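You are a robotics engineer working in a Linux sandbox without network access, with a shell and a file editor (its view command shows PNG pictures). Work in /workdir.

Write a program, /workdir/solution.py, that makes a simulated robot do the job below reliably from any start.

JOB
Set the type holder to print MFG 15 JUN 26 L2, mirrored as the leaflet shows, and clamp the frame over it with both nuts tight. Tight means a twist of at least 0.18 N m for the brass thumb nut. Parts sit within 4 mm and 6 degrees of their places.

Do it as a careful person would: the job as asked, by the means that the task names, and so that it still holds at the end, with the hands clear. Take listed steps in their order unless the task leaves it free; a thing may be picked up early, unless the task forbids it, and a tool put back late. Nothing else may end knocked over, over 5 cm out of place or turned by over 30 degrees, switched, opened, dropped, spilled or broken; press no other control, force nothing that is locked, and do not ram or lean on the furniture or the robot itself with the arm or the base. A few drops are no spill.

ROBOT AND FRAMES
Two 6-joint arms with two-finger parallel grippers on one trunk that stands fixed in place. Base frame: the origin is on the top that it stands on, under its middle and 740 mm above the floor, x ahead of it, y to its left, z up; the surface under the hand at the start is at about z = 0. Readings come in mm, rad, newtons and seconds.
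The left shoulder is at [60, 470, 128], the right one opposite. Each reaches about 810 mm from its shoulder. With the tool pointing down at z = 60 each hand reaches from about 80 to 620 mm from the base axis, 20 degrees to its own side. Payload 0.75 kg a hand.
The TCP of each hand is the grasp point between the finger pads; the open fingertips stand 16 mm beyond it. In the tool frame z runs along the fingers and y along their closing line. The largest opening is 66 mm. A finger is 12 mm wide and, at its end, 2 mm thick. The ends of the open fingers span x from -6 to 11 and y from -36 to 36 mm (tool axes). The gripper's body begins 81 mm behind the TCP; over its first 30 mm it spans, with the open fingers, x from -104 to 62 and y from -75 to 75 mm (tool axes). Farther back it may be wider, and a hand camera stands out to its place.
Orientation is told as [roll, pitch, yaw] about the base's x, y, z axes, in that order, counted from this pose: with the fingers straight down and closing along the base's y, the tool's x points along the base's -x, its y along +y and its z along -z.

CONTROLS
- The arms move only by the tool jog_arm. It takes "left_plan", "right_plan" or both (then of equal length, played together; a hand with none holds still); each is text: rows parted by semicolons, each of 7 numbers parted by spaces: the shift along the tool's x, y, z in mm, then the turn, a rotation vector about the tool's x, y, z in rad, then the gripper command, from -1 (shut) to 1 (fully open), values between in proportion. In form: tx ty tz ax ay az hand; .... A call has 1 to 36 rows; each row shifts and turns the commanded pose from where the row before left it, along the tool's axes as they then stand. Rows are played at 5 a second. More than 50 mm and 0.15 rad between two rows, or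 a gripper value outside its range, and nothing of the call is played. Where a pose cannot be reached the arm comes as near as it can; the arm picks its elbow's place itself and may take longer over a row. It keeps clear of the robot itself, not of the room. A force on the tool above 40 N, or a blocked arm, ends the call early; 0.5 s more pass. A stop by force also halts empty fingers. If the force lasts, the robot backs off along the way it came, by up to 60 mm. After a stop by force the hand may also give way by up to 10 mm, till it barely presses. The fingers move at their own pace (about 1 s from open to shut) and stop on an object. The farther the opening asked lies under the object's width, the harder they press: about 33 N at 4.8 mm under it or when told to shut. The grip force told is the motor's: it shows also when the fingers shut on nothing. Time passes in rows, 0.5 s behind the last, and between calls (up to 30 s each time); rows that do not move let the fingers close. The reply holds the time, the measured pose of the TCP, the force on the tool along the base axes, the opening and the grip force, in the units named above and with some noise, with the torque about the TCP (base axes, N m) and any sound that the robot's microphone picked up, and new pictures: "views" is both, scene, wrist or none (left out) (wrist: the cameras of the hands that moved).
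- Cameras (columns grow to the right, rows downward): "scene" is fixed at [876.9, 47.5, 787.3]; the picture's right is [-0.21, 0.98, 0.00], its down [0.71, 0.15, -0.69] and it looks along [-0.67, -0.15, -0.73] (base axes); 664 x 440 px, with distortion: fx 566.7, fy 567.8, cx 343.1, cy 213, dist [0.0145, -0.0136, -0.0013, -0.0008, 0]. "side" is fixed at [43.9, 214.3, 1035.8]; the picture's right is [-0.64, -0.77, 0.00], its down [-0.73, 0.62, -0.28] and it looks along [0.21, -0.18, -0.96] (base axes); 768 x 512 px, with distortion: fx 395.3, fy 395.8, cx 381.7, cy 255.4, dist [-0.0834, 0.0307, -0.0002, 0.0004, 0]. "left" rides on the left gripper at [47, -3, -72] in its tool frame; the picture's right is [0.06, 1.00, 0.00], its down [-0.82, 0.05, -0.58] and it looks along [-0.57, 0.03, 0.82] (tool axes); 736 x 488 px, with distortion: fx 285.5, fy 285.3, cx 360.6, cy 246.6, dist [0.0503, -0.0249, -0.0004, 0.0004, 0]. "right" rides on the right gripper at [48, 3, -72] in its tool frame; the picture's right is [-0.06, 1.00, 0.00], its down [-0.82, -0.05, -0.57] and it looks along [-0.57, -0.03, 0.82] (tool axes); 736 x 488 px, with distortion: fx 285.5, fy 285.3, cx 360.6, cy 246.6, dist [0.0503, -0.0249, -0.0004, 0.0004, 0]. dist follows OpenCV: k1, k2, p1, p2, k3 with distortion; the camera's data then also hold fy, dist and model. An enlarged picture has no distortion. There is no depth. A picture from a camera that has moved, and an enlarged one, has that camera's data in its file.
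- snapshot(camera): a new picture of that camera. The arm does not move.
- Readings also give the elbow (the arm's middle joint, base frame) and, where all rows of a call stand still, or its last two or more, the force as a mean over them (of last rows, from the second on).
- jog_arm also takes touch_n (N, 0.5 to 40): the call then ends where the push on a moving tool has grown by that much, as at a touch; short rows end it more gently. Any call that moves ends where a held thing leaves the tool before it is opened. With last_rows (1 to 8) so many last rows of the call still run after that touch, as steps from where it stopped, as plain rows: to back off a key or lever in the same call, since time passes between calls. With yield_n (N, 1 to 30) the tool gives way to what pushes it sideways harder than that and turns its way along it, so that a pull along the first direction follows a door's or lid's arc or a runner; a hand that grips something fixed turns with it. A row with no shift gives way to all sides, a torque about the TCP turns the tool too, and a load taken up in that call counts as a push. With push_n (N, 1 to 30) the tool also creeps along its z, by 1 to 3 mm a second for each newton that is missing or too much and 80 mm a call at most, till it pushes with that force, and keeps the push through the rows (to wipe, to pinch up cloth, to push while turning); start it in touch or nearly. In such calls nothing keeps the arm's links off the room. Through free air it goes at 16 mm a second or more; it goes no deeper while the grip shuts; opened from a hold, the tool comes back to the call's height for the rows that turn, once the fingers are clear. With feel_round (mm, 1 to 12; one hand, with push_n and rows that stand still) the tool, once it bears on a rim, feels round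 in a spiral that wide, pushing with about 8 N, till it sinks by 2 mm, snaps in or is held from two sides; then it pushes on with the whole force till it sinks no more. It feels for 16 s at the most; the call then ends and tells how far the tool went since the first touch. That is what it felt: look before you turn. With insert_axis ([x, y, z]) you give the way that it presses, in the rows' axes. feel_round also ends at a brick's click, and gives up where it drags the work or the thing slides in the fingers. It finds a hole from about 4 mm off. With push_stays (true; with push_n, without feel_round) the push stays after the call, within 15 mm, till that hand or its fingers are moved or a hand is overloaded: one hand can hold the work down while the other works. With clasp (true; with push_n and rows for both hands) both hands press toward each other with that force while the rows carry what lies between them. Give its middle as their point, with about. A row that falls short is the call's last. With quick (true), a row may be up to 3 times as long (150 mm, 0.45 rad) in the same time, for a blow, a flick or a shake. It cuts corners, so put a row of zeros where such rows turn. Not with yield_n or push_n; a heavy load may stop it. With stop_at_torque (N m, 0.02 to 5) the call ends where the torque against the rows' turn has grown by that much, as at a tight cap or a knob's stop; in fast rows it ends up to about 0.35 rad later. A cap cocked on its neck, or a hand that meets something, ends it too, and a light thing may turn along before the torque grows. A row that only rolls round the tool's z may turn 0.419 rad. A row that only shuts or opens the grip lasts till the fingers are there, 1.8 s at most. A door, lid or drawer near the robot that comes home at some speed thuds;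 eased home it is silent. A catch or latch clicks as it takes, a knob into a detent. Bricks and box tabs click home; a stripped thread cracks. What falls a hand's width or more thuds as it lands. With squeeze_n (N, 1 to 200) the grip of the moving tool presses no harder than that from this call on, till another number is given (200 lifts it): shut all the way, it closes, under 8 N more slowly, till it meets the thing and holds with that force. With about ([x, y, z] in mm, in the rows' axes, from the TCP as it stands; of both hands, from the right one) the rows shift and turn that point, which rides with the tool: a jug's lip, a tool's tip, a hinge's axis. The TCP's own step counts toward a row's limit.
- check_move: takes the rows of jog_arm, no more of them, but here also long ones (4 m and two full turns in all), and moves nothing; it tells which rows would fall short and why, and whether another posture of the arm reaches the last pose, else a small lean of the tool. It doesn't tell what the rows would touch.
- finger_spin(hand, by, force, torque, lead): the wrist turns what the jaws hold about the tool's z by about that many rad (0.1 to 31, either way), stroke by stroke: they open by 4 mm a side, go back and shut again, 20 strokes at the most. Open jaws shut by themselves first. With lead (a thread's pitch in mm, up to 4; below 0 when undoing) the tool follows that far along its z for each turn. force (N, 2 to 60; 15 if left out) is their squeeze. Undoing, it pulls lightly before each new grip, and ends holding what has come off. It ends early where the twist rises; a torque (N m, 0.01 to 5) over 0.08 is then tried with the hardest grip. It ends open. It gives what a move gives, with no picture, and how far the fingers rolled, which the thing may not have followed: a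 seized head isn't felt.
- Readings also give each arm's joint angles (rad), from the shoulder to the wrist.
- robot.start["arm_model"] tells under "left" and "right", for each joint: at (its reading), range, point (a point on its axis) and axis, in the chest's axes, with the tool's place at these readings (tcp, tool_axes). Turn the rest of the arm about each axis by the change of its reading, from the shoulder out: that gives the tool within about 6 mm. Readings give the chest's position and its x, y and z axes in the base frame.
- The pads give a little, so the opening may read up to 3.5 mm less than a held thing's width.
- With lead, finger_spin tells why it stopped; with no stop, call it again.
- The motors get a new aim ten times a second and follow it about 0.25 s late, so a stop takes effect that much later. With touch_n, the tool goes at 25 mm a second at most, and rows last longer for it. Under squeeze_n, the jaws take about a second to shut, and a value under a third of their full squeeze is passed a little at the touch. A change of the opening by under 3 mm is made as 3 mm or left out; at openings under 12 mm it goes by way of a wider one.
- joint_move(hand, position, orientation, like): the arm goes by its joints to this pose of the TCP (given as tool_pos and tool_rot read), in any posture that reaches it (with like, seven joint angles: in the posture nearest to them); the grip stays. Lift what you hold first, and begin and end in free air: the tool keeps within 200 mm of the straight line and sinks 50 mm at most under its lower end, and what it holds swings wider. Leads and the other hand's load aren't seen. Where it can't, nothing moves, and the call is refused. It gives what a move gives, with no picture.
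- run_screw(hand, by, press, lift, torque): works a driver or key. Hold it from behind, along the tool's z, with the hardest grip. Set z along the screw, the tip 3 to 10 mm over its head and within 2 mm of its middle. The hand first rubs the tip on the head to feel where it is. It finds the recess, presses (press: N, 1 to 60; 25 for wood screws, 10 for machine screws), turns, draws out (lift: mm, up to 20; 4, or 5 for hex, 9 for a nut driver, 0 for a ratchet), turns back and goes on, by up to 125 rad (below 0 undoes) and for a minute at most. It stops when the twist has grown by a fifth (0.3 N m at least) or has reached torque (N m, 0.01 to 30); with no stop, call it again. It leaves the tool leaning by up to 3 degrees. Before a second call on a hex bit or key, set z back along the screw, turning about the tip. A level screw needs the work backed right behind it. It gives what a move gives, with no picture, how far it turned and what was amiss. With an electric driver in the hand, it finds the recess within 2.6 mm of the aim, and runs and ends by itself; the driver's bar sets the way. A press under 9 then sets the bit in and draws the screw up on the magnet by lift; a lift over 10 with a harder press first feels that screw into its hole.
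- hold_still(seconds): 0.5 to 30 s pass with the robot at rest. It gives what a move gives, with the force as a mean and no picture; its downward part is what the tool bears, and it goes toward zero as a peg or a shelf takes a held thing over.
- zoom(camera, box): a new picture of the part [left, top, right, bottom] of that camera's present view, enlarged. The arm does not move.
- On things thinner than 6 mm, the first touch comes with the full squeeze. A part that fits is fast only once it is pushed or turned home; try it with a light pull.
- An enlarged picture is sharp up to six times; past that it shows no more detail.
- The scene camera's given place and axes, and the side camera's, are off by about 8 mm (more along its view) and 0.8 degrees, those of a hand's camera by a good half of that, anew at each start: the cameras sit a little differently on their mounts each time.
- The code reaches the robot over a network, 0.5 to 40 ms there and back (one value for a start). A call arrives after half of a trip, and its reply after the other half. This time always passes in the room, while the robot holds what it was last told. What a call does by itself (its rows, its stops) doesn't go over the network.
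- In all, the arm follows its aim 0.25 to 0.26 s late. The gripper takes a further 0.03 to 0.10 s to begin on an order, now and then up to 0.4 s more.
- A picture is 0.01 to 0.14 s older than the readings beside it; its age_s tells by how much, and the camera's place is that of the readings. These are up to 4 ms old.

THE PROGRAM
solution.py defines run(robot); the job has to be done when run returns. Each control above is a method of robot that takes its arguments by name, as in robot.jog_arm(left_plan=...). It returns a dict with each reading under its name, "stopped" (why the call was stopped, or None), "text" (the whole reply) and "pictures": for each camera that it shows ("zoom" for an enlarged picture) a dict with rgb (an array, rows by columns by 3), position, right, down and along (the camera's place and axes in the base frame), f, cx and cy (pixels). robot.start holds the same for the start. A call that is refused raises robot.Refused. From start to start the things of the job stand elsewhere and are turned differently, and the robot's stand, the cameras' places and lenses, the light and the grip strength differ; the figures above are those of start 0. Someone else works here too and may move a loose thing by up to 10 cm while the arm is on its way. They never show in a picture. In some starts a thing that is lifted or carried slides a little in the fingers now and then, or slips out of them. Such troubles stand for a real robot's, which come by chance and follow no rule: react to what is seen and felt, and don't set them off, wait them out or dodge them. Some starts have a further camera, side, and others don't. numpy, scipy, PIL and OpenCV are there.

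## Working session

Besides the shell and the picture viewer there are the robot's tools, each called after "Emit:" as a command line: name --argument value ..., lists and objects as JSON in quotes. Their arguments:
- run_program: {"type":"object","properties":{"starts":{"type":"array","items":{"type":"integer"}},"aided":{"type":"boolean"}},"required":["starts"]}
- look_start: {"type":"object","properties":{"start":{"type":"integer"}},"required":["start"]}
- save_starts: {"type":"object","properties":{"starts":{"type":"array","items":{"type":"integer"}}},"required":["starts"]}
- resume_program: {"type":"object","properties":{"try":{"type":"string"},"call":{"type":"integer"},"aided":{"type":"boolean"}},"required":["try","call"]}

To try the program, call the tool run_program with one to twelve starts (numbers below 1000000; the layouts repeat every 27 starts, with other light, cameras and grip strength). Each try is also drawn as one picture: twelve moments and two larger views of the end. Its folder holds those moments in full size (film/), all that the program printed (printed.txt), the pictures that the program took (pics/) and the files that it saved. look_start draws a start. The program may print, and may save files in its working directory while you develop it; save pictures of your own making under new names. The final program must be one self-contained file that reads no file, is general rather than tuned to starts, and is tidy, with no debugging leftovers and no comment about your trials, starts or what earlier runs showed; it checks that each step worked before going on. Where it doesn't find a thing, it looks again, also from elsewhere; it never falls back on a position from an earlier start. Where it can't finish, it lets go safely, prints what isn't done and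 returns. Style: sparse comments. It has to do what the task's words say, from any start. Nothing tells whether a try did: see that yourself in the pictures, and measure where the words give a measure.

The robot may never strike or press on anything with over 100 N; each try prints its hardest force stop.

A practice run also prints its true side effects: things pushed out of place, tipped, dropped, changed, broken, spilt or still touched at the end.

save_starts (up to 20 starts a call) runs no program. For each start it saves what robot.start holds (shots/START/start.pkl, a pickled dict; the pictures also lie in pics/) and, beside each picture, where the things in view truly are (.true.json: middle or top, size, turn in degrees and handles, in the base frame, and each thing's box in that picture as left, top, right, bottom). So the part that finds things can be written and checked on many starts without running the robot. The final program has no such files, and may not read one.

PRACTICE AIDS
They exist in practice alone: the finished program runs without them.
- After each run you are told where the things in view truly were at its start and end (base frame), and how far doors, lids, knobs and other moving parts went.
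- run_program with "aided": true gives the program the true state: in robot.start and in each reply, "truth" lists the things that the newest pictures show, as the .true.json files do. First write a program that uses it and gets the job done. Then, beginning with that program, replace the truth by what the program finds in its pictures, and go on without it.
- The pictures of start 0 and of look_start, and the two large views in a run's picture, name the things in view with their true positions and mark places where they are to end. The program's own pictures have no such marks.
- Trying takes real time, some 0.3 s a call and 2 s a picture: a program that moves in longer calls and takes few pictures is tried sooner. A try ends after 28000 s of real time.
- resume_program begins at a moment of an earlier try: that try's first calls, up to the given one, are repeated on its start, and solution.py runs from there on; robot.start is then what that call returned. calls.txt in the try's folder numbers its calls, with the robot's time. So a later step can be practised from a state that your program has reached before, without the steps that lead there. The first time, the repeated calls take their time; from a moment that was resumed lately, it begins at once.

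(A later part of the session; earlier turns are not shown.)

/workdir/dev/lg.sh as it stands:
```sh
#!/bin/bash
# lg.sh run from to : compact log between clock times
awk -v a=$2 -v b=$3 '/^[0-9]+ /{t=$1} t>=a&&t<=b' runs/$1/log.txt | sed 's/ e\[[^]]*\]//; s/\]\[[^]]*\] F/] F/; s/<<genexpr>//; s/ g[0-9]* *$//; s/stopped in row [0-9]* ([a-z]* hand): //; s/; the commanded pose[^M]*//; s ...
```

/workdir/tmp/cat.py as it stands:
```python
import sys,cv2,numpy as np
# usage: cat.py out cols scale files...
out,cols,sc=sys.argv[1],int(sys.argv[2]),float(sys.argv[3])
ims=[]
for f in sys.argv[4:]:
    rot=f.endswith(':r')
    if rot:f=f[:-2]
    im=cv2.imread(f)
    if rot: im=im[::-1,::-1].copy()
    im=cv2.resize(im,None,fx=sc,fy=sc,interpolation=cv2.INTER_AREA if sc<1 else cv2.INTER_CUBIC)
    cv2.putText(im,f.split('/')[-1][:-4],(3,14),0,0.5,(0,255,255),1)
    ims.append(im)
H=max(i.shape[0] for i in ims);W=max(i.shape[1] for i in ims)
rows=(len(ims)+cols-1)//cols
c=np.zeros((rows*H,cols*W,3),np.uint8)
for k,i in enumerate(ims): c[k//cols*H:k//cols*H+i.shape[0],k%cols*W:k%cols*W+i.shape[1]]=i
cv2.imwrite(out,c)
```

```bash
cd /workdir && for r in 048_start57 049_start61 050_start67; do echo "== $r"; grep -E "find_nuts<strays" runs/$r/log.txt | sed 's/ e\[[^]]*\]//; s/\]\[[^]]*\] H/] H/; s/\] \[[^]]*\]$/]/' | tr -s ' ' | tail -7; done; f=(); for r in 048_start57 049_start61 050_start67; do n=$(grep "find_nuts<strays" runs/$r/log.txt | tail -1 | sed -E 's/ *fit([0-9]+).*/\1/'); f+=(runs/$r/ov/$(printf %03d $n).jpg); done; n=$(grep "find_nuts<pick" runs/049_start61/log.txt | tail -1 | sed -E 's/ *fit([0-9]+).*/\1/'); python3 tmp/cat.py tmp/a.png 2 0.8 ${f[@]} runs/049_start61/ov/$(printf %03d $n).jpg
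```

```text
== 048_start57
 fit46 find_nuts<strays s0.43 n18 d[-3.1 -0.6 -2.4] H:[52.8 29.3 26.6]
 fit63 find_nuts<strays s0.45 n18 d[-1.9 -2.1 -0.1] H:[101.1 19.3 -17.1]
 fit64 find_nuts<strays s0.53 n21 d[-1.1 -1.4 -1.7] H:[ 57.4 50.6 -18.7]
 fit65 find_nuts<strays s0.43 n18 d[-0.2 -1.9 0.9] H:[92.1 11.1 16.9]
 fit66 find_nuts<strays s0.40 n17 d[-2.6 -1.7 -2.3] H:[54.7 35. 13.7]
 fit67 find_nuts<strays s0.29 n12 d[ 0.7 -2.4 -0.7] H:[89.1 8. 28.3]
 fit68 find_nuts<strays s0.38 n16 d[-2.3 -0.5 -3.9] H:[52.6 29.7 25.1]
== 049_start61
 fit26 find_nuts<strays s0.38 n17 d[-1. -1. -3.] H:[113.2 -16.7 26. ]
 fit44 find_nuts<strays s0.70 n28 d[-0.8 -1.2 -2.2] H:[ 30. 57.5 -19.2]
 fit45 find_nuts<strays s0.48 n20 d[-2.7 -0.6 -1.8] H:[31.7 42.1 14.2]
 fit46 find_nuts<strays s0.38 n16 d[-2.3 -0.2 -1.5] H:[32. 37.2 27.5]
 fit63 find_nuts<strays s0.67 n14 d[-2.9 -1.4 -0.2] H:[ 39.3 -48.9 -17.2]
 fit64 find_nuts<strays s0.69 n18 d[-3.4 -1.1 -0.2] H:[ 40. -48.4 15.8]
 fit65 find_nuts<strays s0.36 n10 d[-1.8 1.8 -0.5] H:[ 37.6 -46.3 28.5]
== 050_start67
 fit24 find_nuts<strays s0.33 n13 d[-0.2 -4.2 1. ] H:[ 83.3 -47.2 -16. ]
 fit43 find_nuts<strays s0.30 n12 d[-4.5 -5.1 0.6] H:[ 84.3 -51.2 -16.4]
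 fit61 find_nuts<strays s0.33 n13 d[-3.5 0.8 -1.1] H:[ 78.3 -50.3 -18.1]
 fit79 find_nuts<strays s0.35 n14 d[-3.2 -4.6 1.5] H:[ 83.8 -49.9 -15.5]
```

View /workdir/tmp/a.png

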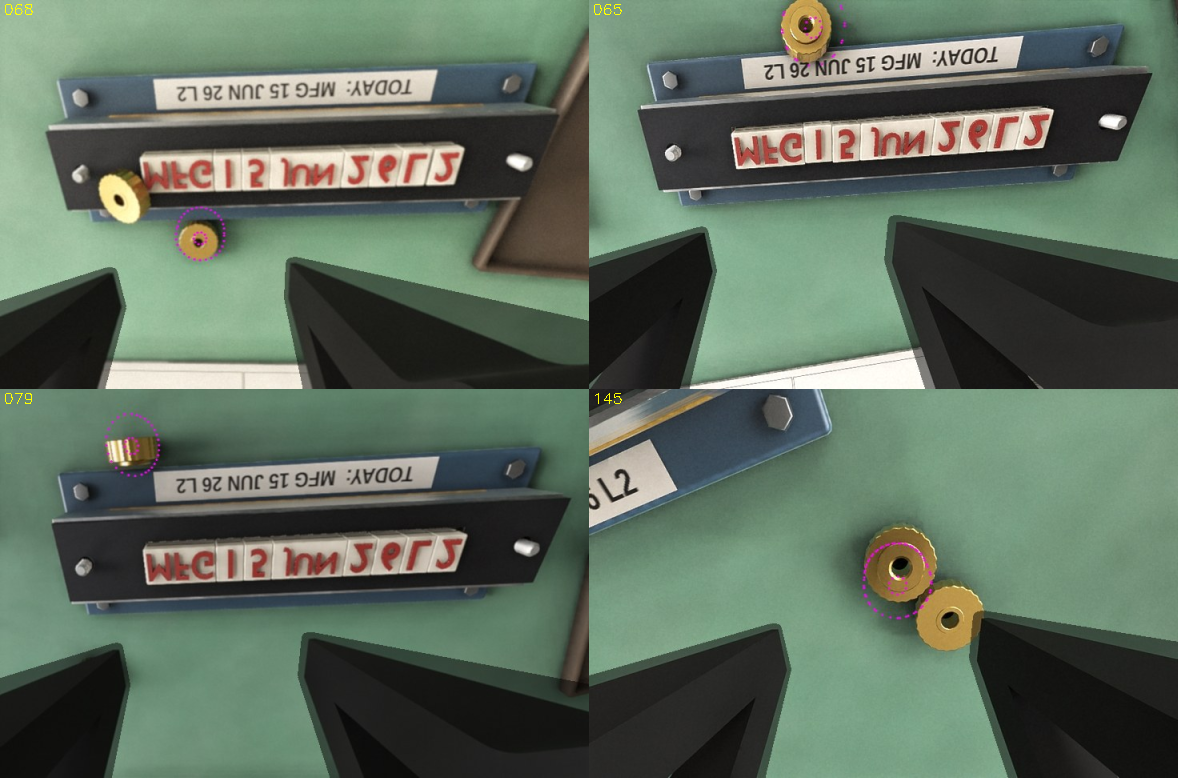

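```bash
cd /workdir && dev/lg.sh 049_start61 500 552 130 | grep -E "take<|put_down<|!!!|find_nuts<(pick|survey) s0.[5-9]|upside" | cut -c1-125 | head -24
```

```text
!!! 
 fit66 find_nuts<survey s0.53 n21 d[1.2 -1.1 1.3][-0. -0. 0.] H:[213. 40.1 -23.7] [0. -0. 90.1]
 fit67 find_nuts<survey s0.80 n20 d[0.1 -1.3 -0.1][-0. 0. -0.] H:[38.2 -48.3 -25.1] [-0. -0. 90.1]
 fit69 find_nuts<survey s0.53 n16 d[0.9 -0.1 -0.3][-0. 0. 0.] H:[35.6 -47.4 -25.3] [-0. 0. 90.1]
 fit72 find_nuts<survey s0.85 n34 d[-1.2 -1.1 -0.6][-0. 0. 0.] H:[146.3 -101.6 -25.6] [-0. 0. 90.1]
 fit73 find_nuts<survey s0.76 n55 d[-0.8 -1. -1.1][0. -0. -0.] H:[145.9 -100.9 -26.1] [0. 0. 90.1]
 fit75 find_nuts<survey s0.75 n30 d[-1.1 -0.6 -0.2][-0. 0. 0.] H:[145.8 -105.3 -25.2] [-0. -0. 90.1]
 fit76 find_nuts<survey s0.85 n17 d[4.7 -1.2 2.4][-0. -0. -0.] H:[37.8 -44.1 -22.6] [0. -0. 90.1]
 fit77 find_nuts<survey s0.57 n41 d[1.1 -1. -3.6][-0. -0.1 -0. ] H:[37.4 -42.3 -28.6] [0. -0.1 90.1]
 fit80 find_nuts<pick s0.57 n32 d[-4.6 -0.9 3.9][-0. 0. 0.] H:[35.2 -45.4 -21.1] [-0. 0. 90.1]
531 r take<pick at[180. -95.7 26.8] miss[0.3 -1.6 -0.6] F[-0.2 -2.7 5.5] w24.5
532 r take<pick at[179.1 -95.5 38.4] miss[-0.6 -1.4 -3. ] F[-1.2 -1.7 -5.4] w24.5
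 fit82 upside_down<pick s0.52 n30 d[-0.5 0.1 -2.2][0. -0. -0.] H:[37.6 -46. -21.1] [0. -0. 90.1]
545 r put_down<relay at[145.4 -193.3 21.6] miss[0.6 1.7 1.9] F[-0.4 1. -4.7] w44.1
!!! the nut isn't where it was
```

```bash
cd /workdir; wc -l src/*.py; cat src/10_geo.py src/20_pic.py
```

```text
   73 src/10_geo.py
  211 src/20_pic.py
  268 src/30_models.py
  184 src/35_find.py
  302 src/40_arm.py
  212 src/50_bench.py
   85 src/55_fallen.py
  204 src/60_sorts.py
  150 src/70_frame.py
  246 src/80_nuts.py
   34 src/90_run.py
 1969 total
"""Sets MFG 15 JUN 26 L2 in the type holder, lays the frame over it and tightens both nuts.

Lengths are in mm and angles in rad; a pose is a 4 x 4 matrix. A part's x runs along the
line of type towards its first word, its y away from the label and its z up.
"""
from collections import namedtuple
from functools import lru_cache, partial
from itertools import product

import cv2
import numpy as np
from scipy.spatial.transform import Rotation

X, Y, Z = np.eye(3)
FINGERS_DOWN = np.diag([-1.0, 1.0, -1.0])
TABLE_LOW, TABLE_SIZE, WORK_DEPTH = (-40, -560), (600, 1080), 425


def rot(vector):
    return cv2.Rodrigues(np.asarray(vector, float))[0]


def rotvec(matrix):
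    return Rotation.from_matrix(matrix[:3, :3]).as_rotvec()


def pose(place=(0, 0, 0), turn=np.eye(3)):
    T = np.eye(4)
    T[:3, :3], T[:3, 3] = turn, place
    return T


def flat(x, y, z, yaw):
    return pose((x, y, z), rot(Z * yaw))


def shifted(T, by):
    return pose(T[:3, 3] + by, T[:3, :3])


def inv(T):
    return pose(-T[:3, :3].T @ T[:3, 3], T[:3, :3].T)


def carry(T, points):
    return np.asarray(points, float) @ T[:3, :3].T + T[:3, 3]


def yaw_of(T):
    return np.arctan2(T[1, 0], T[0, 0])


def wrap(angle, period=2 * np.pi):
    return (angle + period / 2) % period - period / 2


def norm(v):
    return float(np.linalg.norm(v))


def unit(v):
    return v / np.maximum(np.linalg.norm(v, axis=-1, keepdims=True), 1e-9)


def upright(axes):
    u, _, v = np.linalg.svd(np.array(axes, float).T)
    return u @ v


def levelling(up):
    """The smallest turn that brings the direction up onto z."""
    axis = np.cross(up, Z)
    return rot(unit(axis) * np.arctan2(norm(axis), up[2]))


class Picture:
    """An undistorted picture, its camera's pose and a mask of what can be seen in it."""

    def __init__(self, data, camera=None):
        self.K = np.array([[data["f"], 0, data["cx"]], [0, data.get("fy", data["f"]), data["cy"]], [0, 0, 1.0]])
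        rgb = np.ascontiguousarray(data["rgb"], np.uint8)
        self.h, self.w = rgb.shape[:2]
        self.free = np.ones((self.h, self.w), np.uint8)
        if data.get("dist") is not None:
            maps = cv2.initUndistortRectifyMap(self.K, np.array(data["dist"], float), None, self.K,
                                               (self.w, self.h), cv2.CV_32FC1)
            rgb = cv2.remap(rgb, *maps, cv2.INTER_CUBIC, borderMode=cv2.BORDER_REPLICATE)
            self.free = cv2.remap(self.free, *maps, cv2.INTER_NEAREST)
        self.rgb = rgb
        self.soft = cv2.GaussianBlur(rgb.astype(np.float32), (0, 0), 0.8)
        self.told = pose(data["position"], upright([data["right"], data["down"], data["along"]]))
        self.camera = self.told if camera is None else camera
        self._distances = None

    @property
    def eye(self):
        return self.camera[:3, 3]

    def pixels(self, points):
        c = carry(inv(self.camera), points)
        return c[..., :2] / np.maximum(c[..., 2:], 1.0) * np.diag(self.K)[:2] + self.K[:2, 2]

    def on_level(self, pixels, z):
        xy = (np.asarray(pixels, float) - self.K[:2, 2]) / np.diag(self.K)[:2]
        rays = np.concatenate([xy, np.ones_like(xy[..., :1])], -1) @ self.camera[:3, :3].T
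        return self.eye + rays * (z - self.eye[2]) / np.minimum(rays[..., 2:], -1e-3)

    def scale(self, point):
        """Pixels to the millimetre at that point."""
        return self.K[0, 0] / max(carry(inv(self.camera), point)[2], 20.0)

    def shows(self, pixels, margin=3, free=None):
        u, v = np.moveaxis(np.rint(np.clip(pixels, -9, 9999)).astype(int), -1, 0)
        inside = (u >= margin) & (v >= margin) & (u < self.w - margin) & (v < self.h - margin)
        free = self.free if free is None else free
        return inside & (free[np.clip(v, 0, self.h - 1), np.clip(u, 0, self.w - 1)] > 0)

    def without(self, *bodies, grow=3):
        """The mask of what can be seen past these convex bodies, each given by its corners."""
        free = self.free.copy()
        for corners in bodies:
            blank(free, cv2.convexHull(np.clip(self.pixels(corners), -5000, 5000).astype(np.int32)), grow)
        return free

    def sample(self, pixels, image=None):
        p = np.asarray(pixels, np.float32)
        grid = p.reshape(-1, p.shape[-2], 2)
        out = cv2.remap(self.soft if image is None else image, grid, None, cv2.INTER_LINEAR,
                        borderMode=cv2.BORDER_REPLICATE)
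        return out.reshape(p.shape[:-1] + out.shape[2:])

    def from_above(self, image, z, scale, hidden=0.0):
        """The image laid on the table's level z; a pixel's column and row are its x and y."""
        x, y = (np.arange(0, size * scale, dtype=np.float32) / scale + low for low, size in zip(TABLE_LOW, TABLE_SIZE))
        M = (self.K @ inv(self.camera)[:3]).astype(np.float32)
        u, v, depth = (m[0] * x + (m[1] * y + m[2] * np.float32(z) + m[3])[:, None] for m in M)
        depth = np.maximum(depth, np.float32(1e-3))
        maps = np.clip(u / depth, -9, 9999), np.clip(v / depth, -9, 9999)
        seen = cv2.remap(self.free, *maps, cv2.INTER_NEAREST) > 0
        return np.where(seen, cv2.remap(image, *maps, cv2.INTER_LINEAR), np.float32(hidden)), seen

    def tint(self, weights):
        """A weighted sum of red, green and blue, as a share of the brightness."""
        return self.soft @ np.array(weights, np.float32) / (self.soft.max(2) + 30)

    def distances(self):
        """For eight directions, each pixel's distance to an edge that faces that way."""
        if self._distances is None:
            image = cv2.GaussianBlur(self.soft, (0, 0), 0.7)
            gx, gy = cv2.Sobel(image, -1, 1, 0), cv2.Sobel(image, -1, 0, 1)
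            best = (gx * gx + gy * gy).argmax(2)[..., None]
            gx, gy = np.take_along_axis(gx, best, 2)[..., 0], np.take_along_axis(gy, best, 2)[..., 0]
            low = float(np.clip(2.5 * np.median(np.hypot(gx, gy)), 10, 24))
            edges = cv2.Canny((gx * 8).astype(np.int16), (gy * 8).astype(np.int16), low * 8, low * 16,
                              L2gradient=True) > 0
            facing = np.arctan2(gy, gx)
            self._distances = np.stack([
                cv2.distanceTransform((~(edges & (abs(wrap(facing - k * np.pi / 8, np.pi)) < 0.33))).astype(np.uint8),
                                      cv2.DIST_L2, 3) for k in range(8)])
        return self._distances

    def edge_offsets(self, pixels, normals, reach):
        """How far along each normal the likeliest edge lies, and its contrast."""
        steps = np.arange(-reach - 1, reach + 1.01, 0.5)
        line = pixels[:, None] + steps[:, None] * normals[:, None]
        along = (normals[:, ::-1] * [1, -1])[:, None]
        profile = sum(self.sample(line + k * along) for k in (-1.5, 0, 1.5)) / 3
        slope = np.linalg.norm(profile[:, 2:] - profile[:, :-2], axis=2)
        before, here, after, steps = slope[:, :-2], slope[:, 1:-1], slope[:, 2:], steps[2:-2]
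        peaks = np.where((here >= before) & (here > after), here, 0)
        pick = np.arange(len(pixels)), (np.sqrt(peaks) * np.exp(-(steps / reach) ** 2)).argmax(1)
        curve = np.minimum(before[pick] - 2 * here[pick] + after[pick], -1e-6)
        return steps[pick[1]] + np.clip(0.25 * (before[pick] - after[pick]) / curve, -0.5, 0.5), peaks[pick]


def blank(mask, outline, grow):
    outline = np.asarray(outline, np.int32).reshape(-1, 1, 2)
    cv2.fillPoly(mask, [outline], 0)
    cv2.polylines(mask, [outline], True, 0, 2 * grow + 1)


class Fit:
    """Fits a part's pose to the edges in a picture.

    model(eye) gives the part's visible edges for an eye in the part's frame. The pose may
    differ from the guess by about spread: shifts and turns in the part's axes, about pivot.
    """

    def __init__(self, picture, model, guess, spread, pivot=(0, 0, 0), free=None):
        self.picture, self.model, self.spread = picture, model, np.array(spread, float)
        self.free = picture.free if free is None else free
        self.pivot, self.guess = np.array(pivot, float), guess
        self.rng = np.random.default_rng(0)
        self.pose, self.change, self.error, self.score, self.count = guess, np.zeros(6), self.spread, 0.0, 0

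    def moved(self, change):
        return self.guess @ pose(self.pivot + change[:3], rot(change[3:])) @ pose(-self.pivot)

    def points(self, change, most, visible=True):
        T, picture = self.moved(change), self.picture
        edges = np.array(self.model(carry(inv(T), picture.eye)), float)
        ends = picture.pixels(carry(T, edges))
        counts = np.clip(np.linalg.norm(ends[:, 1] - ends[:, 0], axis=1) / 4, 1, 80).astype(int)
        which = np.repeat(np.arange(len(edges)), counts)
        share = np.concatenate([(np.arange(n) + 1) / (n + 1) for n in counts])[:, None]
        along = edges[which, 1] - edges[which, 0]
        points = edges[which, 0] + share * along
        pixels = picture.pixels(carry(T, points))
        tangents = unit(picture.pixels(carry(T, points + 0.01 * unit(along))) - pixels)
        keep = np.flatnonzero(picture.shows(pixels, 4, self.free) | (not visible))
        if len(keep) > most:
            weight = np.cumsum(counts[which[keep]] ** -0.5)
            keep = keep[np.unique(np.searchsorted(weight, (np.arange(most) + 0.5) / most * weight[-1]))]
        return points[keep], pixels[keep], tangents[keep, ::-1] * [1, -1]

    def projected(self, points, changes):
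        M = self.picture.K @ inv(self.picture.camera)[:3] @ self.guess
        turns = M[:, :3] @ Rotation.from_rotvec(changes[:, 3:]).as_matrix()
        shifts = (self.pivot + changes[:, :3]) @ M[:, :3].T + M[:, 3]
        c = (points - self.pivot).astype(np.float32) @ turns.transpose(0, 2, 1).astype(np.float32)
        c += shifts[:, None].astype(np.float32)
        return c[..., :2] / np.maximum(c[..., 2:], 1.0)

    def misfit(self, points, normals, changes, cap):
        picture = self.picture
        pixels = self.projected(points, changes)
        u = np.clip(pixels[..., 0] + 0.5, 0, picture.w - 1).astype(int)
        v = np.clip(pixels[..., 1] + 0.5, 0, picture.h - 1).astype(int)
        facing = np.rint(np.arctan2(normals[:, 1], normals[:, 0]) * 8 / np.pi).astype(int) % 8
        cost = np.minimum(picture.distances()[facing, v, u] / cap, 1)
        hidden = (self.free[v, u] == 0) | (u % (picture.w - 1) == 0) | (v % (picture.h - 1) == 0)
        return np.where(hidden, 0.7, cost).mean(1) + 0.002 * ((changes / self.spread) ** 2).sum(1)

    def search(self, starts=5):
        """Tries a grid of shifts and yaws, follows up the best and refines the winner."""
        points, _, normals = self.points(np.zeros(6), 110)
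        if len(points) < 8:
            return self
        probe = self.projected(points, np.vstack([np.zeros(6), np.diag(self.spread) * 0.01]))
        travel = np.linalg.norm(probe[1:] - probe[0], axis=2).mean(1) * 100 + 1e-3
        gridded = [0, 1, 5]
        cap = max(3.0, (np.prod(np.maximum(4 * travel[gridded], 4)) / 6000) ** (1 / 3))
        sides = [np.linspace(-2, 2, 2 * int(2 * travel[k] / cap + 0.5) + 1) * self.spread[k] * (4 * travel[k] >= cap)
                 for k in gridded]
        grid = np.zeros((int(np.prod([len(s) for s in sides])), 6))
        grid[:, gridded] = np.stack(np.meshgrid(*sides), -1).reshape(-1, 3)
        cost = self.misfit(points, normals, grid, 1.5 * cap)
        step = self.spread * np.minimum(cap / travel, 1)
        found = []
        for _ in range(starts):
            if np.isfinite(cost.min()):
                start = grid[cost.argmin()]
                found.append(self.descend(points, normals, start, step, cap))
                cost[(abs(grid - start) / step).max(1) < 1.7] = np.inf
        return self.refine(min(found, key=lambda f: f[0])[1])

    def descend(self, points, normals, change, step, cap):
        cover = np.diag(step * [1, 1, 1.5, 1.5, 1.5, 1]) ** 2
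        for limit in np.geomspace(1.5 * cap, 2.5, 7):
            cloud = np.vstack([change, self.rng.multivariate_normal(change, cover, 250, method="cholesky")])
            cost = self.misfit(points, normals, cloud, limit)
            best = cloud[np.argsort(cost)[:25]]
            change, cover = (best[0] + best.mean(0)) / 2, 1.3 * np.cov(best.T) + 0.1 * cover
        return cost.min(), change

    def refine(self, change=np.zeros(6), reaches=(4, 3, 2, 2)):
        for reach in reaches:
            points, pixels, normals = self.points(change, 500)
            if len(points) < 8:
                return self
            offsets, contrast = self.picture.edge_offsets(pixels, normals, reach)
            nudges = np.diag([0.1, 0.1, 0.1, 0.002, 0.002, 0.002])
            moves = self.projected(points, change + nudges) - self.projected(points, change - nudges)
            J = (moves * normals).sum(2).T / (2 * np.diag(nudges))
            step, prior = np.zeros(6), np.diag(self.spread ** -2.0)
            for width in (reach / 2, reach / 3, reach / 4, reach / 5):
                weights = np.clip(contrast / 4 - 0.5, 0, 1) / (1 + ((offsets - J @ step) / width) ** 2) ** 2
                H = J.T @ (J * weights[:, None]) + prior
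                step = np.linalg.solve(H, J.T @ (weights * offsets) - prior @ change)
            change = change + step
        agree = (abs(offsets - J @ step) < 0.9) & (contrast > 2.5)
        self.change, self.pose, self.error = change, self.moved(change), np.sqrt(np.diag(np.linalg.inv(H)))
        self.score, self.count = float(agree.mean()), int(agree.sum())
        return self
```

```bash
cd /workdir; cat src/80_nuts.py src/90_run.py
```

```text
class Fitter:
    """Screws the nuts down, each with the arm on its side."""

    OPEN, CARRY, STROKE = 44.0, 110.0, 4.5
    # A weak grip slips round the nut before the higher twist is reached.
    SEATING, TWISTS = 0.13, (0.27, 0.27, 0.27, 0.2, 0.2, 0.14, 0.14)

    def __init__(self, bench):
        self.bench = bench
        self.loose, self.turned = [], {}

    def survey(self, wanted):
        """Looks the table over till so many loose nuts are known, each with the picture that shows it."""
        bench, self.loose, spots = self.bench, [], []
        x, y = bench.holder[:2, 3]
        views = [(bench.right, x - 5, y - 50, 240), (bench.right, 210, -280, 300), (bench.right, 70, -220, 270),
                 (bench.right, 370, -280, 280), (bench.right, 130, -90, 260), (bench.right, x + 70, y - 60, 250),
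                 (bench.left, x - 20, y + 130, 250), (bench.left, 80, 200, 270), (bench.left, 330, 250, 280)]
        for arm, *view in views:
            picture = bench.overview(arm, *view)
            spots += patches(picture, yellowness(picture) > 0.26, NUT_RADIUS)
            for rough in find_nuts(picture):
                if all(norm((rough.pose - T)[:2, 3]) > 24 for T, _ in self.loose):
                    for fit in find_nuts(arm.look(rough.pose[:3, 3], 110)):
                        if norm((fit.pose - rough.pose)[:2, 3]) < 10 and bench.beside_holder(fit.pose):
                            self.loose.append((pose((*rough.pose[:2, 3], NUT_HEIGHT)), picture))
            if len(self.loose) >= wanted:
                return
        if not self.loose:
            for arm in (bench.right, bench.left):
                near = [spot for spot in spots if (spot[1] > 0) == (arm is bench.left)]
                if Righter(bench, arm).rescue([NUT_ON_RIM], near) is not None:
                    raise Trouble("the nut stood on its rim")
            raise Trouble("no loose nut was found")

    def strays(self, arm):
        """The nut that has landed on the holder, if there is one, with a picture that shows it."""
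        bench, found = self.bench, []
        bench.above_holder(arm)
        wide = bench.sight_holder(arm, 8, model=line_edges(bench.row, framed_edges), least=0.35)
        picture = arm.look(bench.holder[:3, 3], 210)
        for length, width, level in LEDGES:
            for fit in find_nuts(picture, level):
                middle = picture.pixels(fit.pose[:3, 3])
                T = pose(picture.on_level(middle, level + NUT_HEIGHT))
                u, v, _ = carry(inv(bench.holder), picture.on_level(middle, HOLDER_TOP + 19))
                if fit.score > 0.45 and np.hypot(abs(u) - STUD_AT, v) > 9 and not bench.beside_holder(T, (length + 4, width + 4)):
                    found.append((abs(fit.change[2]) / 50 - fit.score, T))
        return [(T, wide) for _, T in sorted(found, key=lambda nut: nut[0])[:1]]

    @staticmethod
    def hold(yaw, tilt=0.0):
        """The hand's pose in a nut's frame, with the nut's middle between the fingertips."""
        return pointing((0, 0, -NUT_HEIGHT / 2), yaw, tilt) @ pose((3 - 6 * abs(tilt)) * Z - FINGERTIP)

    def best_hold(self, arm, T, picture, tilts, bend=0.8):
        """The hold that leaves the most room for the fingers and the hand, if there is one."""
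        green, wall = picture.tint(GREEN), self.bench.wall(picture, T)
        landing = np.array([(x, side * y, 0) for x in (-3, 10) for y in (21, 27, 33) for side in (-1, 1)])
        holds = []
        for tilt in tilts:
            for yaw in np.arange(24) * np.pi / 12:
                grasp = T @ self.hold(yaw, tilt)
                spots = picture.pixels(carry(grasp, landing) * (1, 1, 0))
                bare = np.where(picture.shows(spots), picture.sample(spots, green) > 0.06, 0.7).mean()
                room = self.bench.clearance(grasp, self.OPEN, wall)
                if room > 2:
                    holds.append((min(room, 22) + 50 * bare - 25 * abs(tilt) + 2 * np.cos(yaw - arm.easy_yaw), yaw, tilt))
        return next((self.hold(yaw, tilt) for _, yaw, tilt in sorted(holds, reverse=True)
                     if self.bench.can_take(arm, T @ self.hold(yaw, tilt), self.CARRY, bend)), None)

    def pick(self, arm, T, hold):
        arm.opening = self.OPEN
        self.bench.travel(arm, shifted(T @ hold, Z * 70), self.CARRY, 6)
        fit = min(find_nuts(arm.look(T[:3, 3], 140), T[2, 3] - NUT_HEIGHT),
                  key=lambda fit: norm((fit.pose - T)[:2, 3]), default=None)
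        if fit is None or norm((fit.pose - T)[:2, 3]) > 30:
            raise Trouble("the nut isn't where it was")
        T = pose(fit.pose[:3, 3])
        arm.settle(shifted(T @ hold, Z * 24), 2.5, 2)
        picture = arm.look(carry(T, (0, 0, -5)), 90)
        fit = Fit(picture, nut_edges, T, [3, 3, 3, 0.01, 0.01, 1e-4]).search(3)
        if fit.score < 0.4:
            raise Trouble("the nut wasn't seen clearly")
        T = pose(fit.pose[:3, 3])
        self.bench.take(arm, T @ hold, T)
        if not self.gripped(arm):
            raise Trouble("the nut isn't in the fingers")
        return not upside_down(picture, T)

    @staticmethod
    def gripped(arm):
        return 21.5 < arm.width < 28

    def check_held(self, arm, hold):
        picture = arm.look(carry(arm.load, (0, 0, -5)), 90)
        if not self.gripped(arm) or arm.measure_load(picture, nut_edges, [2, 1.5, 2, 0.03, 0.03, 1e-4]) < 0.4:
            raise Trouble("the nut isn't seen in the fingers")
        slide = carry(inv(arm.held), FINGERTIP) - carry(hold, FINGERTIP)
        if abs(slide).max() > 5.5 or norm(np.cross(arm.held[:3, 2], hold[2, :3])) > 0.12:
            raise Trouble("the nut has slid in the fingers")

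    def relay(self, arm, T, picture):
        """Brings a nut to where this arm can take it upright."""
        bench = self.bench
        leans = (0, -0.2, 0.2, -0.4, 0.4, -0.6, 0.6)
        for carrier, tilts in ((bench.other(arm), [0]), (arm, leans), (bench.other(arm), leans)):
            bench.clear_for(carrier)
            hold = self.best_hold(carrier, T, picture, tilts)
            if hold is not None:
                break
        else:
            raise Trouble("a nut is out of reach")
        tilt = -np.arcsin(hold[2, 0])
        aim = np.array([170, 0 if carrier is not arm else arm.chain.shoulder[1] * 0.4])
        for x in (150, bench.holder[0, 3] + 60):
            view = bench.overview(carrier, x, aim[1] + carrier.chain.shoulder[1] * 0.1)
            spots = bench.bare_spots(view, 36)
            for spot in spots[np.argsort(np.linalg.norm((spots - aim) * (0.5, 1), axis=1))][:90:3]:
                stage = pose((*spot, NUT_HEIGHT))
                if arm.reaches(stage @ self.hold(arm.easy_yaw), bend=0.95):
                    landing = self.best_hold(carrier, stage, view, [tilt])
                    if landing is not None and bench.clearance(stage @ self.hold(0), self.OPEN) > 8:
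                        self.pick(carrier, T, hold)
                        bench.put_down(carrier, stage @ landing, self.CARRY)
                        return stage, view
        raise Trouble("there is no room to hand a nut over")

    def start_thread(self, arm, stud, hold):
        """Sets the nut on the stud, gives it its first turn and tries it with a light pull."""
        bench, top = self.bench, stud[:3, 3]
        yaw = min((0, np.pi), key=lambda yaw: (arm.chain.wound(arm.joints_for(pointing(top + 20 * Z, yaw))) + 2.6) % (2 * np.pi))

        def at(back, height):
            return pointing(top + Z * height, yaw) @ pose(-X * back - point)

        point = carry(arm.held, (0, 0, -NUT_HEIGHT))
        bench.travel(arm, at(22, 50), self.CARRY, 8, step=25)
        self.check_held(arm, hold)
        point = carry(arm.held, (0, 0, -NUT_HEIGHT))
        bench.sight_holder(arm, 6, carry(arm.load, nut_corners()), model=line_edges(bench.row, framed_edges))
        arm.settle(at(20, 15), 2.5, 2, step=10)
        nut = carry(arm.load, nut_corners())
        bench.sight_holder(arm, 2, nut, model=line_edges(bench.row, framed_edges))
        picture = arm.look(top, 60)
        fit = Fit(picture, stud_edges, stud, [1.5, 1.5, 0.3, 1e-4, 1e-4, 1e-4], free=picture.without(nut)).search(3)
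        if fit.score > 0.4:
            arm.correct(stud @ inv(fit.pose))
        arm.settle(at(0, 11), 1.5, 2, step=8)
        arm.settle(at(0, 3.5), 0.9, 4, step=5)
        origin, arm.origin = arm.origin, None
        arm.move(at(0, -5), step=2)
        arm.spin(top - 5 * Z, point, min(2.7 - arm.chain.wound(arm.joints), self.STROKE), wobble=3)
        arm.move(pose(top + 8 * Z - arm.pose[:3, :3] @ point, arm.pose[:3, :3]), step=4)
        if not self.gripped(arm):
            raise Trouble("the nut left the fingers")
        if carry(arm.pose, point)[2] - top[2] > 3:
            arm.origin = origin
            return False
        arm.move(pose(top - 2 * Z - arm.pose[:3, :3] @ point, arm.pose[:3, :3]), step=4)
        return True

    def stroke(self, arm, stud, angle, twist):
        """Takes a fresh grip on the nut and turns it by angle or up to that twist. Gives why it stopped."""
        place = stud[:3, 3] - 4 * Z
        arm.grip(38)
        arm.rebase()
        wound = arm.chain.wound(arm.joints)
        arm.spin(place, FINGERTIP, np.clip(wound - 0.3, -self.STROKE / 2, self.STROKE / 2 - angle) - wound)
        arm.settle(pointing(place, yaw_of(arm.pose @ pose(turn=FINGERS_DOWN))) @ pose(-FINGERTIP), 2.2, 2, step=5)
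        arm.grip(0)
        if not self.gripped(arm):
            del self.turned[arm]
            raise Trouble("the nut isn't on its stud")
        return arm.spin(place, FINGERTIP, angle, stop_at_torque=twist)

    def run_down(self, arm, stud):
        """Turns the nut till it seats, then in short strokes till it holds against the twist."""
        seatings = 0
        for _ in range(18):
            if self.stroke(arm, stud, self.STROKE, self.SEATING):
                for twist in self.TWISTS:
                    if "torque" in self.stroke(arm, stud, 0.45, twist) and self.gripped(arm):
                        return
                seatings += 1
                if seatings == 3:
                    break
            else:
                self.turned[arm] += self.STROKE
        raise Trouble("the nut didn't get tight")

    def nut_gap(self, arm, stud):
        """How far a nut on this stud is seen to stand above the frame; None if there is none."""
        bench, top = self.bench, stud[:3, 3]
        seat = shifted(stud, Z * (FRAME_THICKNESS + NUT_HEIGHT - STUD_HEIGHT))
        bench.clear_for(arm)
        bench.travel(arm, pointing(top + (-35, 0, 75), 0), 125, 8)
        bench.sight_holder(arm, 8, carry(seat, nut_corners()), model=line_edges(bench.row, framed_edges))
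        bench.sight_holder(arm, 1, carry(seat, nut_corners()), model=line_edges(bench.row, holder_base))
        picture = arm.look(top, 90)
        for fit in find_nuts(picture, seat[2, 3] - NUT_HEIGHT + 3):
            ray = fit.pose[:3, 3] - picture.eye
            point = picture.eye + ray * ((top - picture.eye)[:2] @ ray[:2]) / (ray[:2] @ ray[:2])
            if norm((point - top)[:2]) < 5 and -6 < point[2] - seat[2, 3] < 14:
                return point[2] - seat[2, 3]
        return None

    def fetch(self, arm):
        bench = self.bench
        if bench.setbacks:
            self.loose = self.strays(arm)
        if not self.loose:
            self.survey(2 - len(self.turned))
        self.loose.sort(key=lambda nut: nut[0][1, 3] * np.sign(arm.chain.shoulder[1]))
        T, picture = self.loose.pop()
        for bend in (0.98, 0.8):
            bench.clear_for(arm)
            hold = self.best_hold(arm, T, picture, [0], bend) if bench.beside_holder(T, (136, 48)) else None
            if hold is not None:
                if self.pick(arm, T, hold):
                    return hold
                Righter(bench, arm).turn_nut_over()
                raise Trouble("the nut lay upside down")
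            if bend > 0.8:
                T, picture = self.relay(arm, T, picture)
        raise Trouble("the nut is out of reach")

    def fasten(self, arm, u):
        stud = self.bench.in_holder(u, 0, STUD_HEIGHT)
        if self.bench.setbacks and (self.nut_gap(arm, stud) is not None or arm in self.turned):
            arm.grip(self.OPEN)
            for height in (30, 12, -4):
                arm.settle(pointing(stud[:3, 3] + Z * height, 0) @ pose(-FINGERTIP), 2, 3, step=10)
        else:
            hold = self.fetch(arm)
            if not any(self.start_thread(arm, stud, hold) for _ in range(4)):
                raise Trouble("the nut didn't take on its stud")
        self.turned.setdefault(arm, 0.0)
        self.run_down(arm, stud)
        arm.grip(38)
        arm.rise(60)
        gap = self.nut_gap(arm, stud)
        if gap is None or gap > (8 if self.turned[arm] > 6.5 * self.STROKE else 5):
            raise Trouble("the nut isn't down on the frame")


def persist(bench, step, tries=8):
    """Repeats a step till it works. Tells whether it did."""
    for bench.setbacks in range(tries):
        try:
            if bench.problem:
                bench.free_hands()
            step()
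            bench.problem = None
            return True
        except Exception as error:
            bench.problem = error
    return False


def run(robot):
    bench = Bench(robot)
    compositor, framer, fitter = Compositor(bench), Framer(bench), Fitter(bench)
    steps = [("finding the holder", bench.prepare),
             *((f"setting {name}", partial(compositor.step, k)) for k, name in enumerate(LINE)),
             ("laying the frame", framer.fit_frame)]
    nuts = [(f"tightening the {arm.side} nut", partial(fitter.fasten, arm, u))
            for arm, u in ((bench.right, STUD_AT), (bench.left, -STUD_AT))]
    for k, (_, step) in enumerate(steps):
        if not persist(bench, step):
            print(f"Stopped: {bench.problem}. Not done: {', '.join(name for name, _ in steps[k:] + nuts)}.")
            break
    else:
        for name, step in nuts:
            if not persist(bench, step):
                print(f"Not done: {name}: {bench.problem}.")
    if not persist(bench, bench.withdraw):
        print(f"The hands may not be clear: {bench.problem}.")
```

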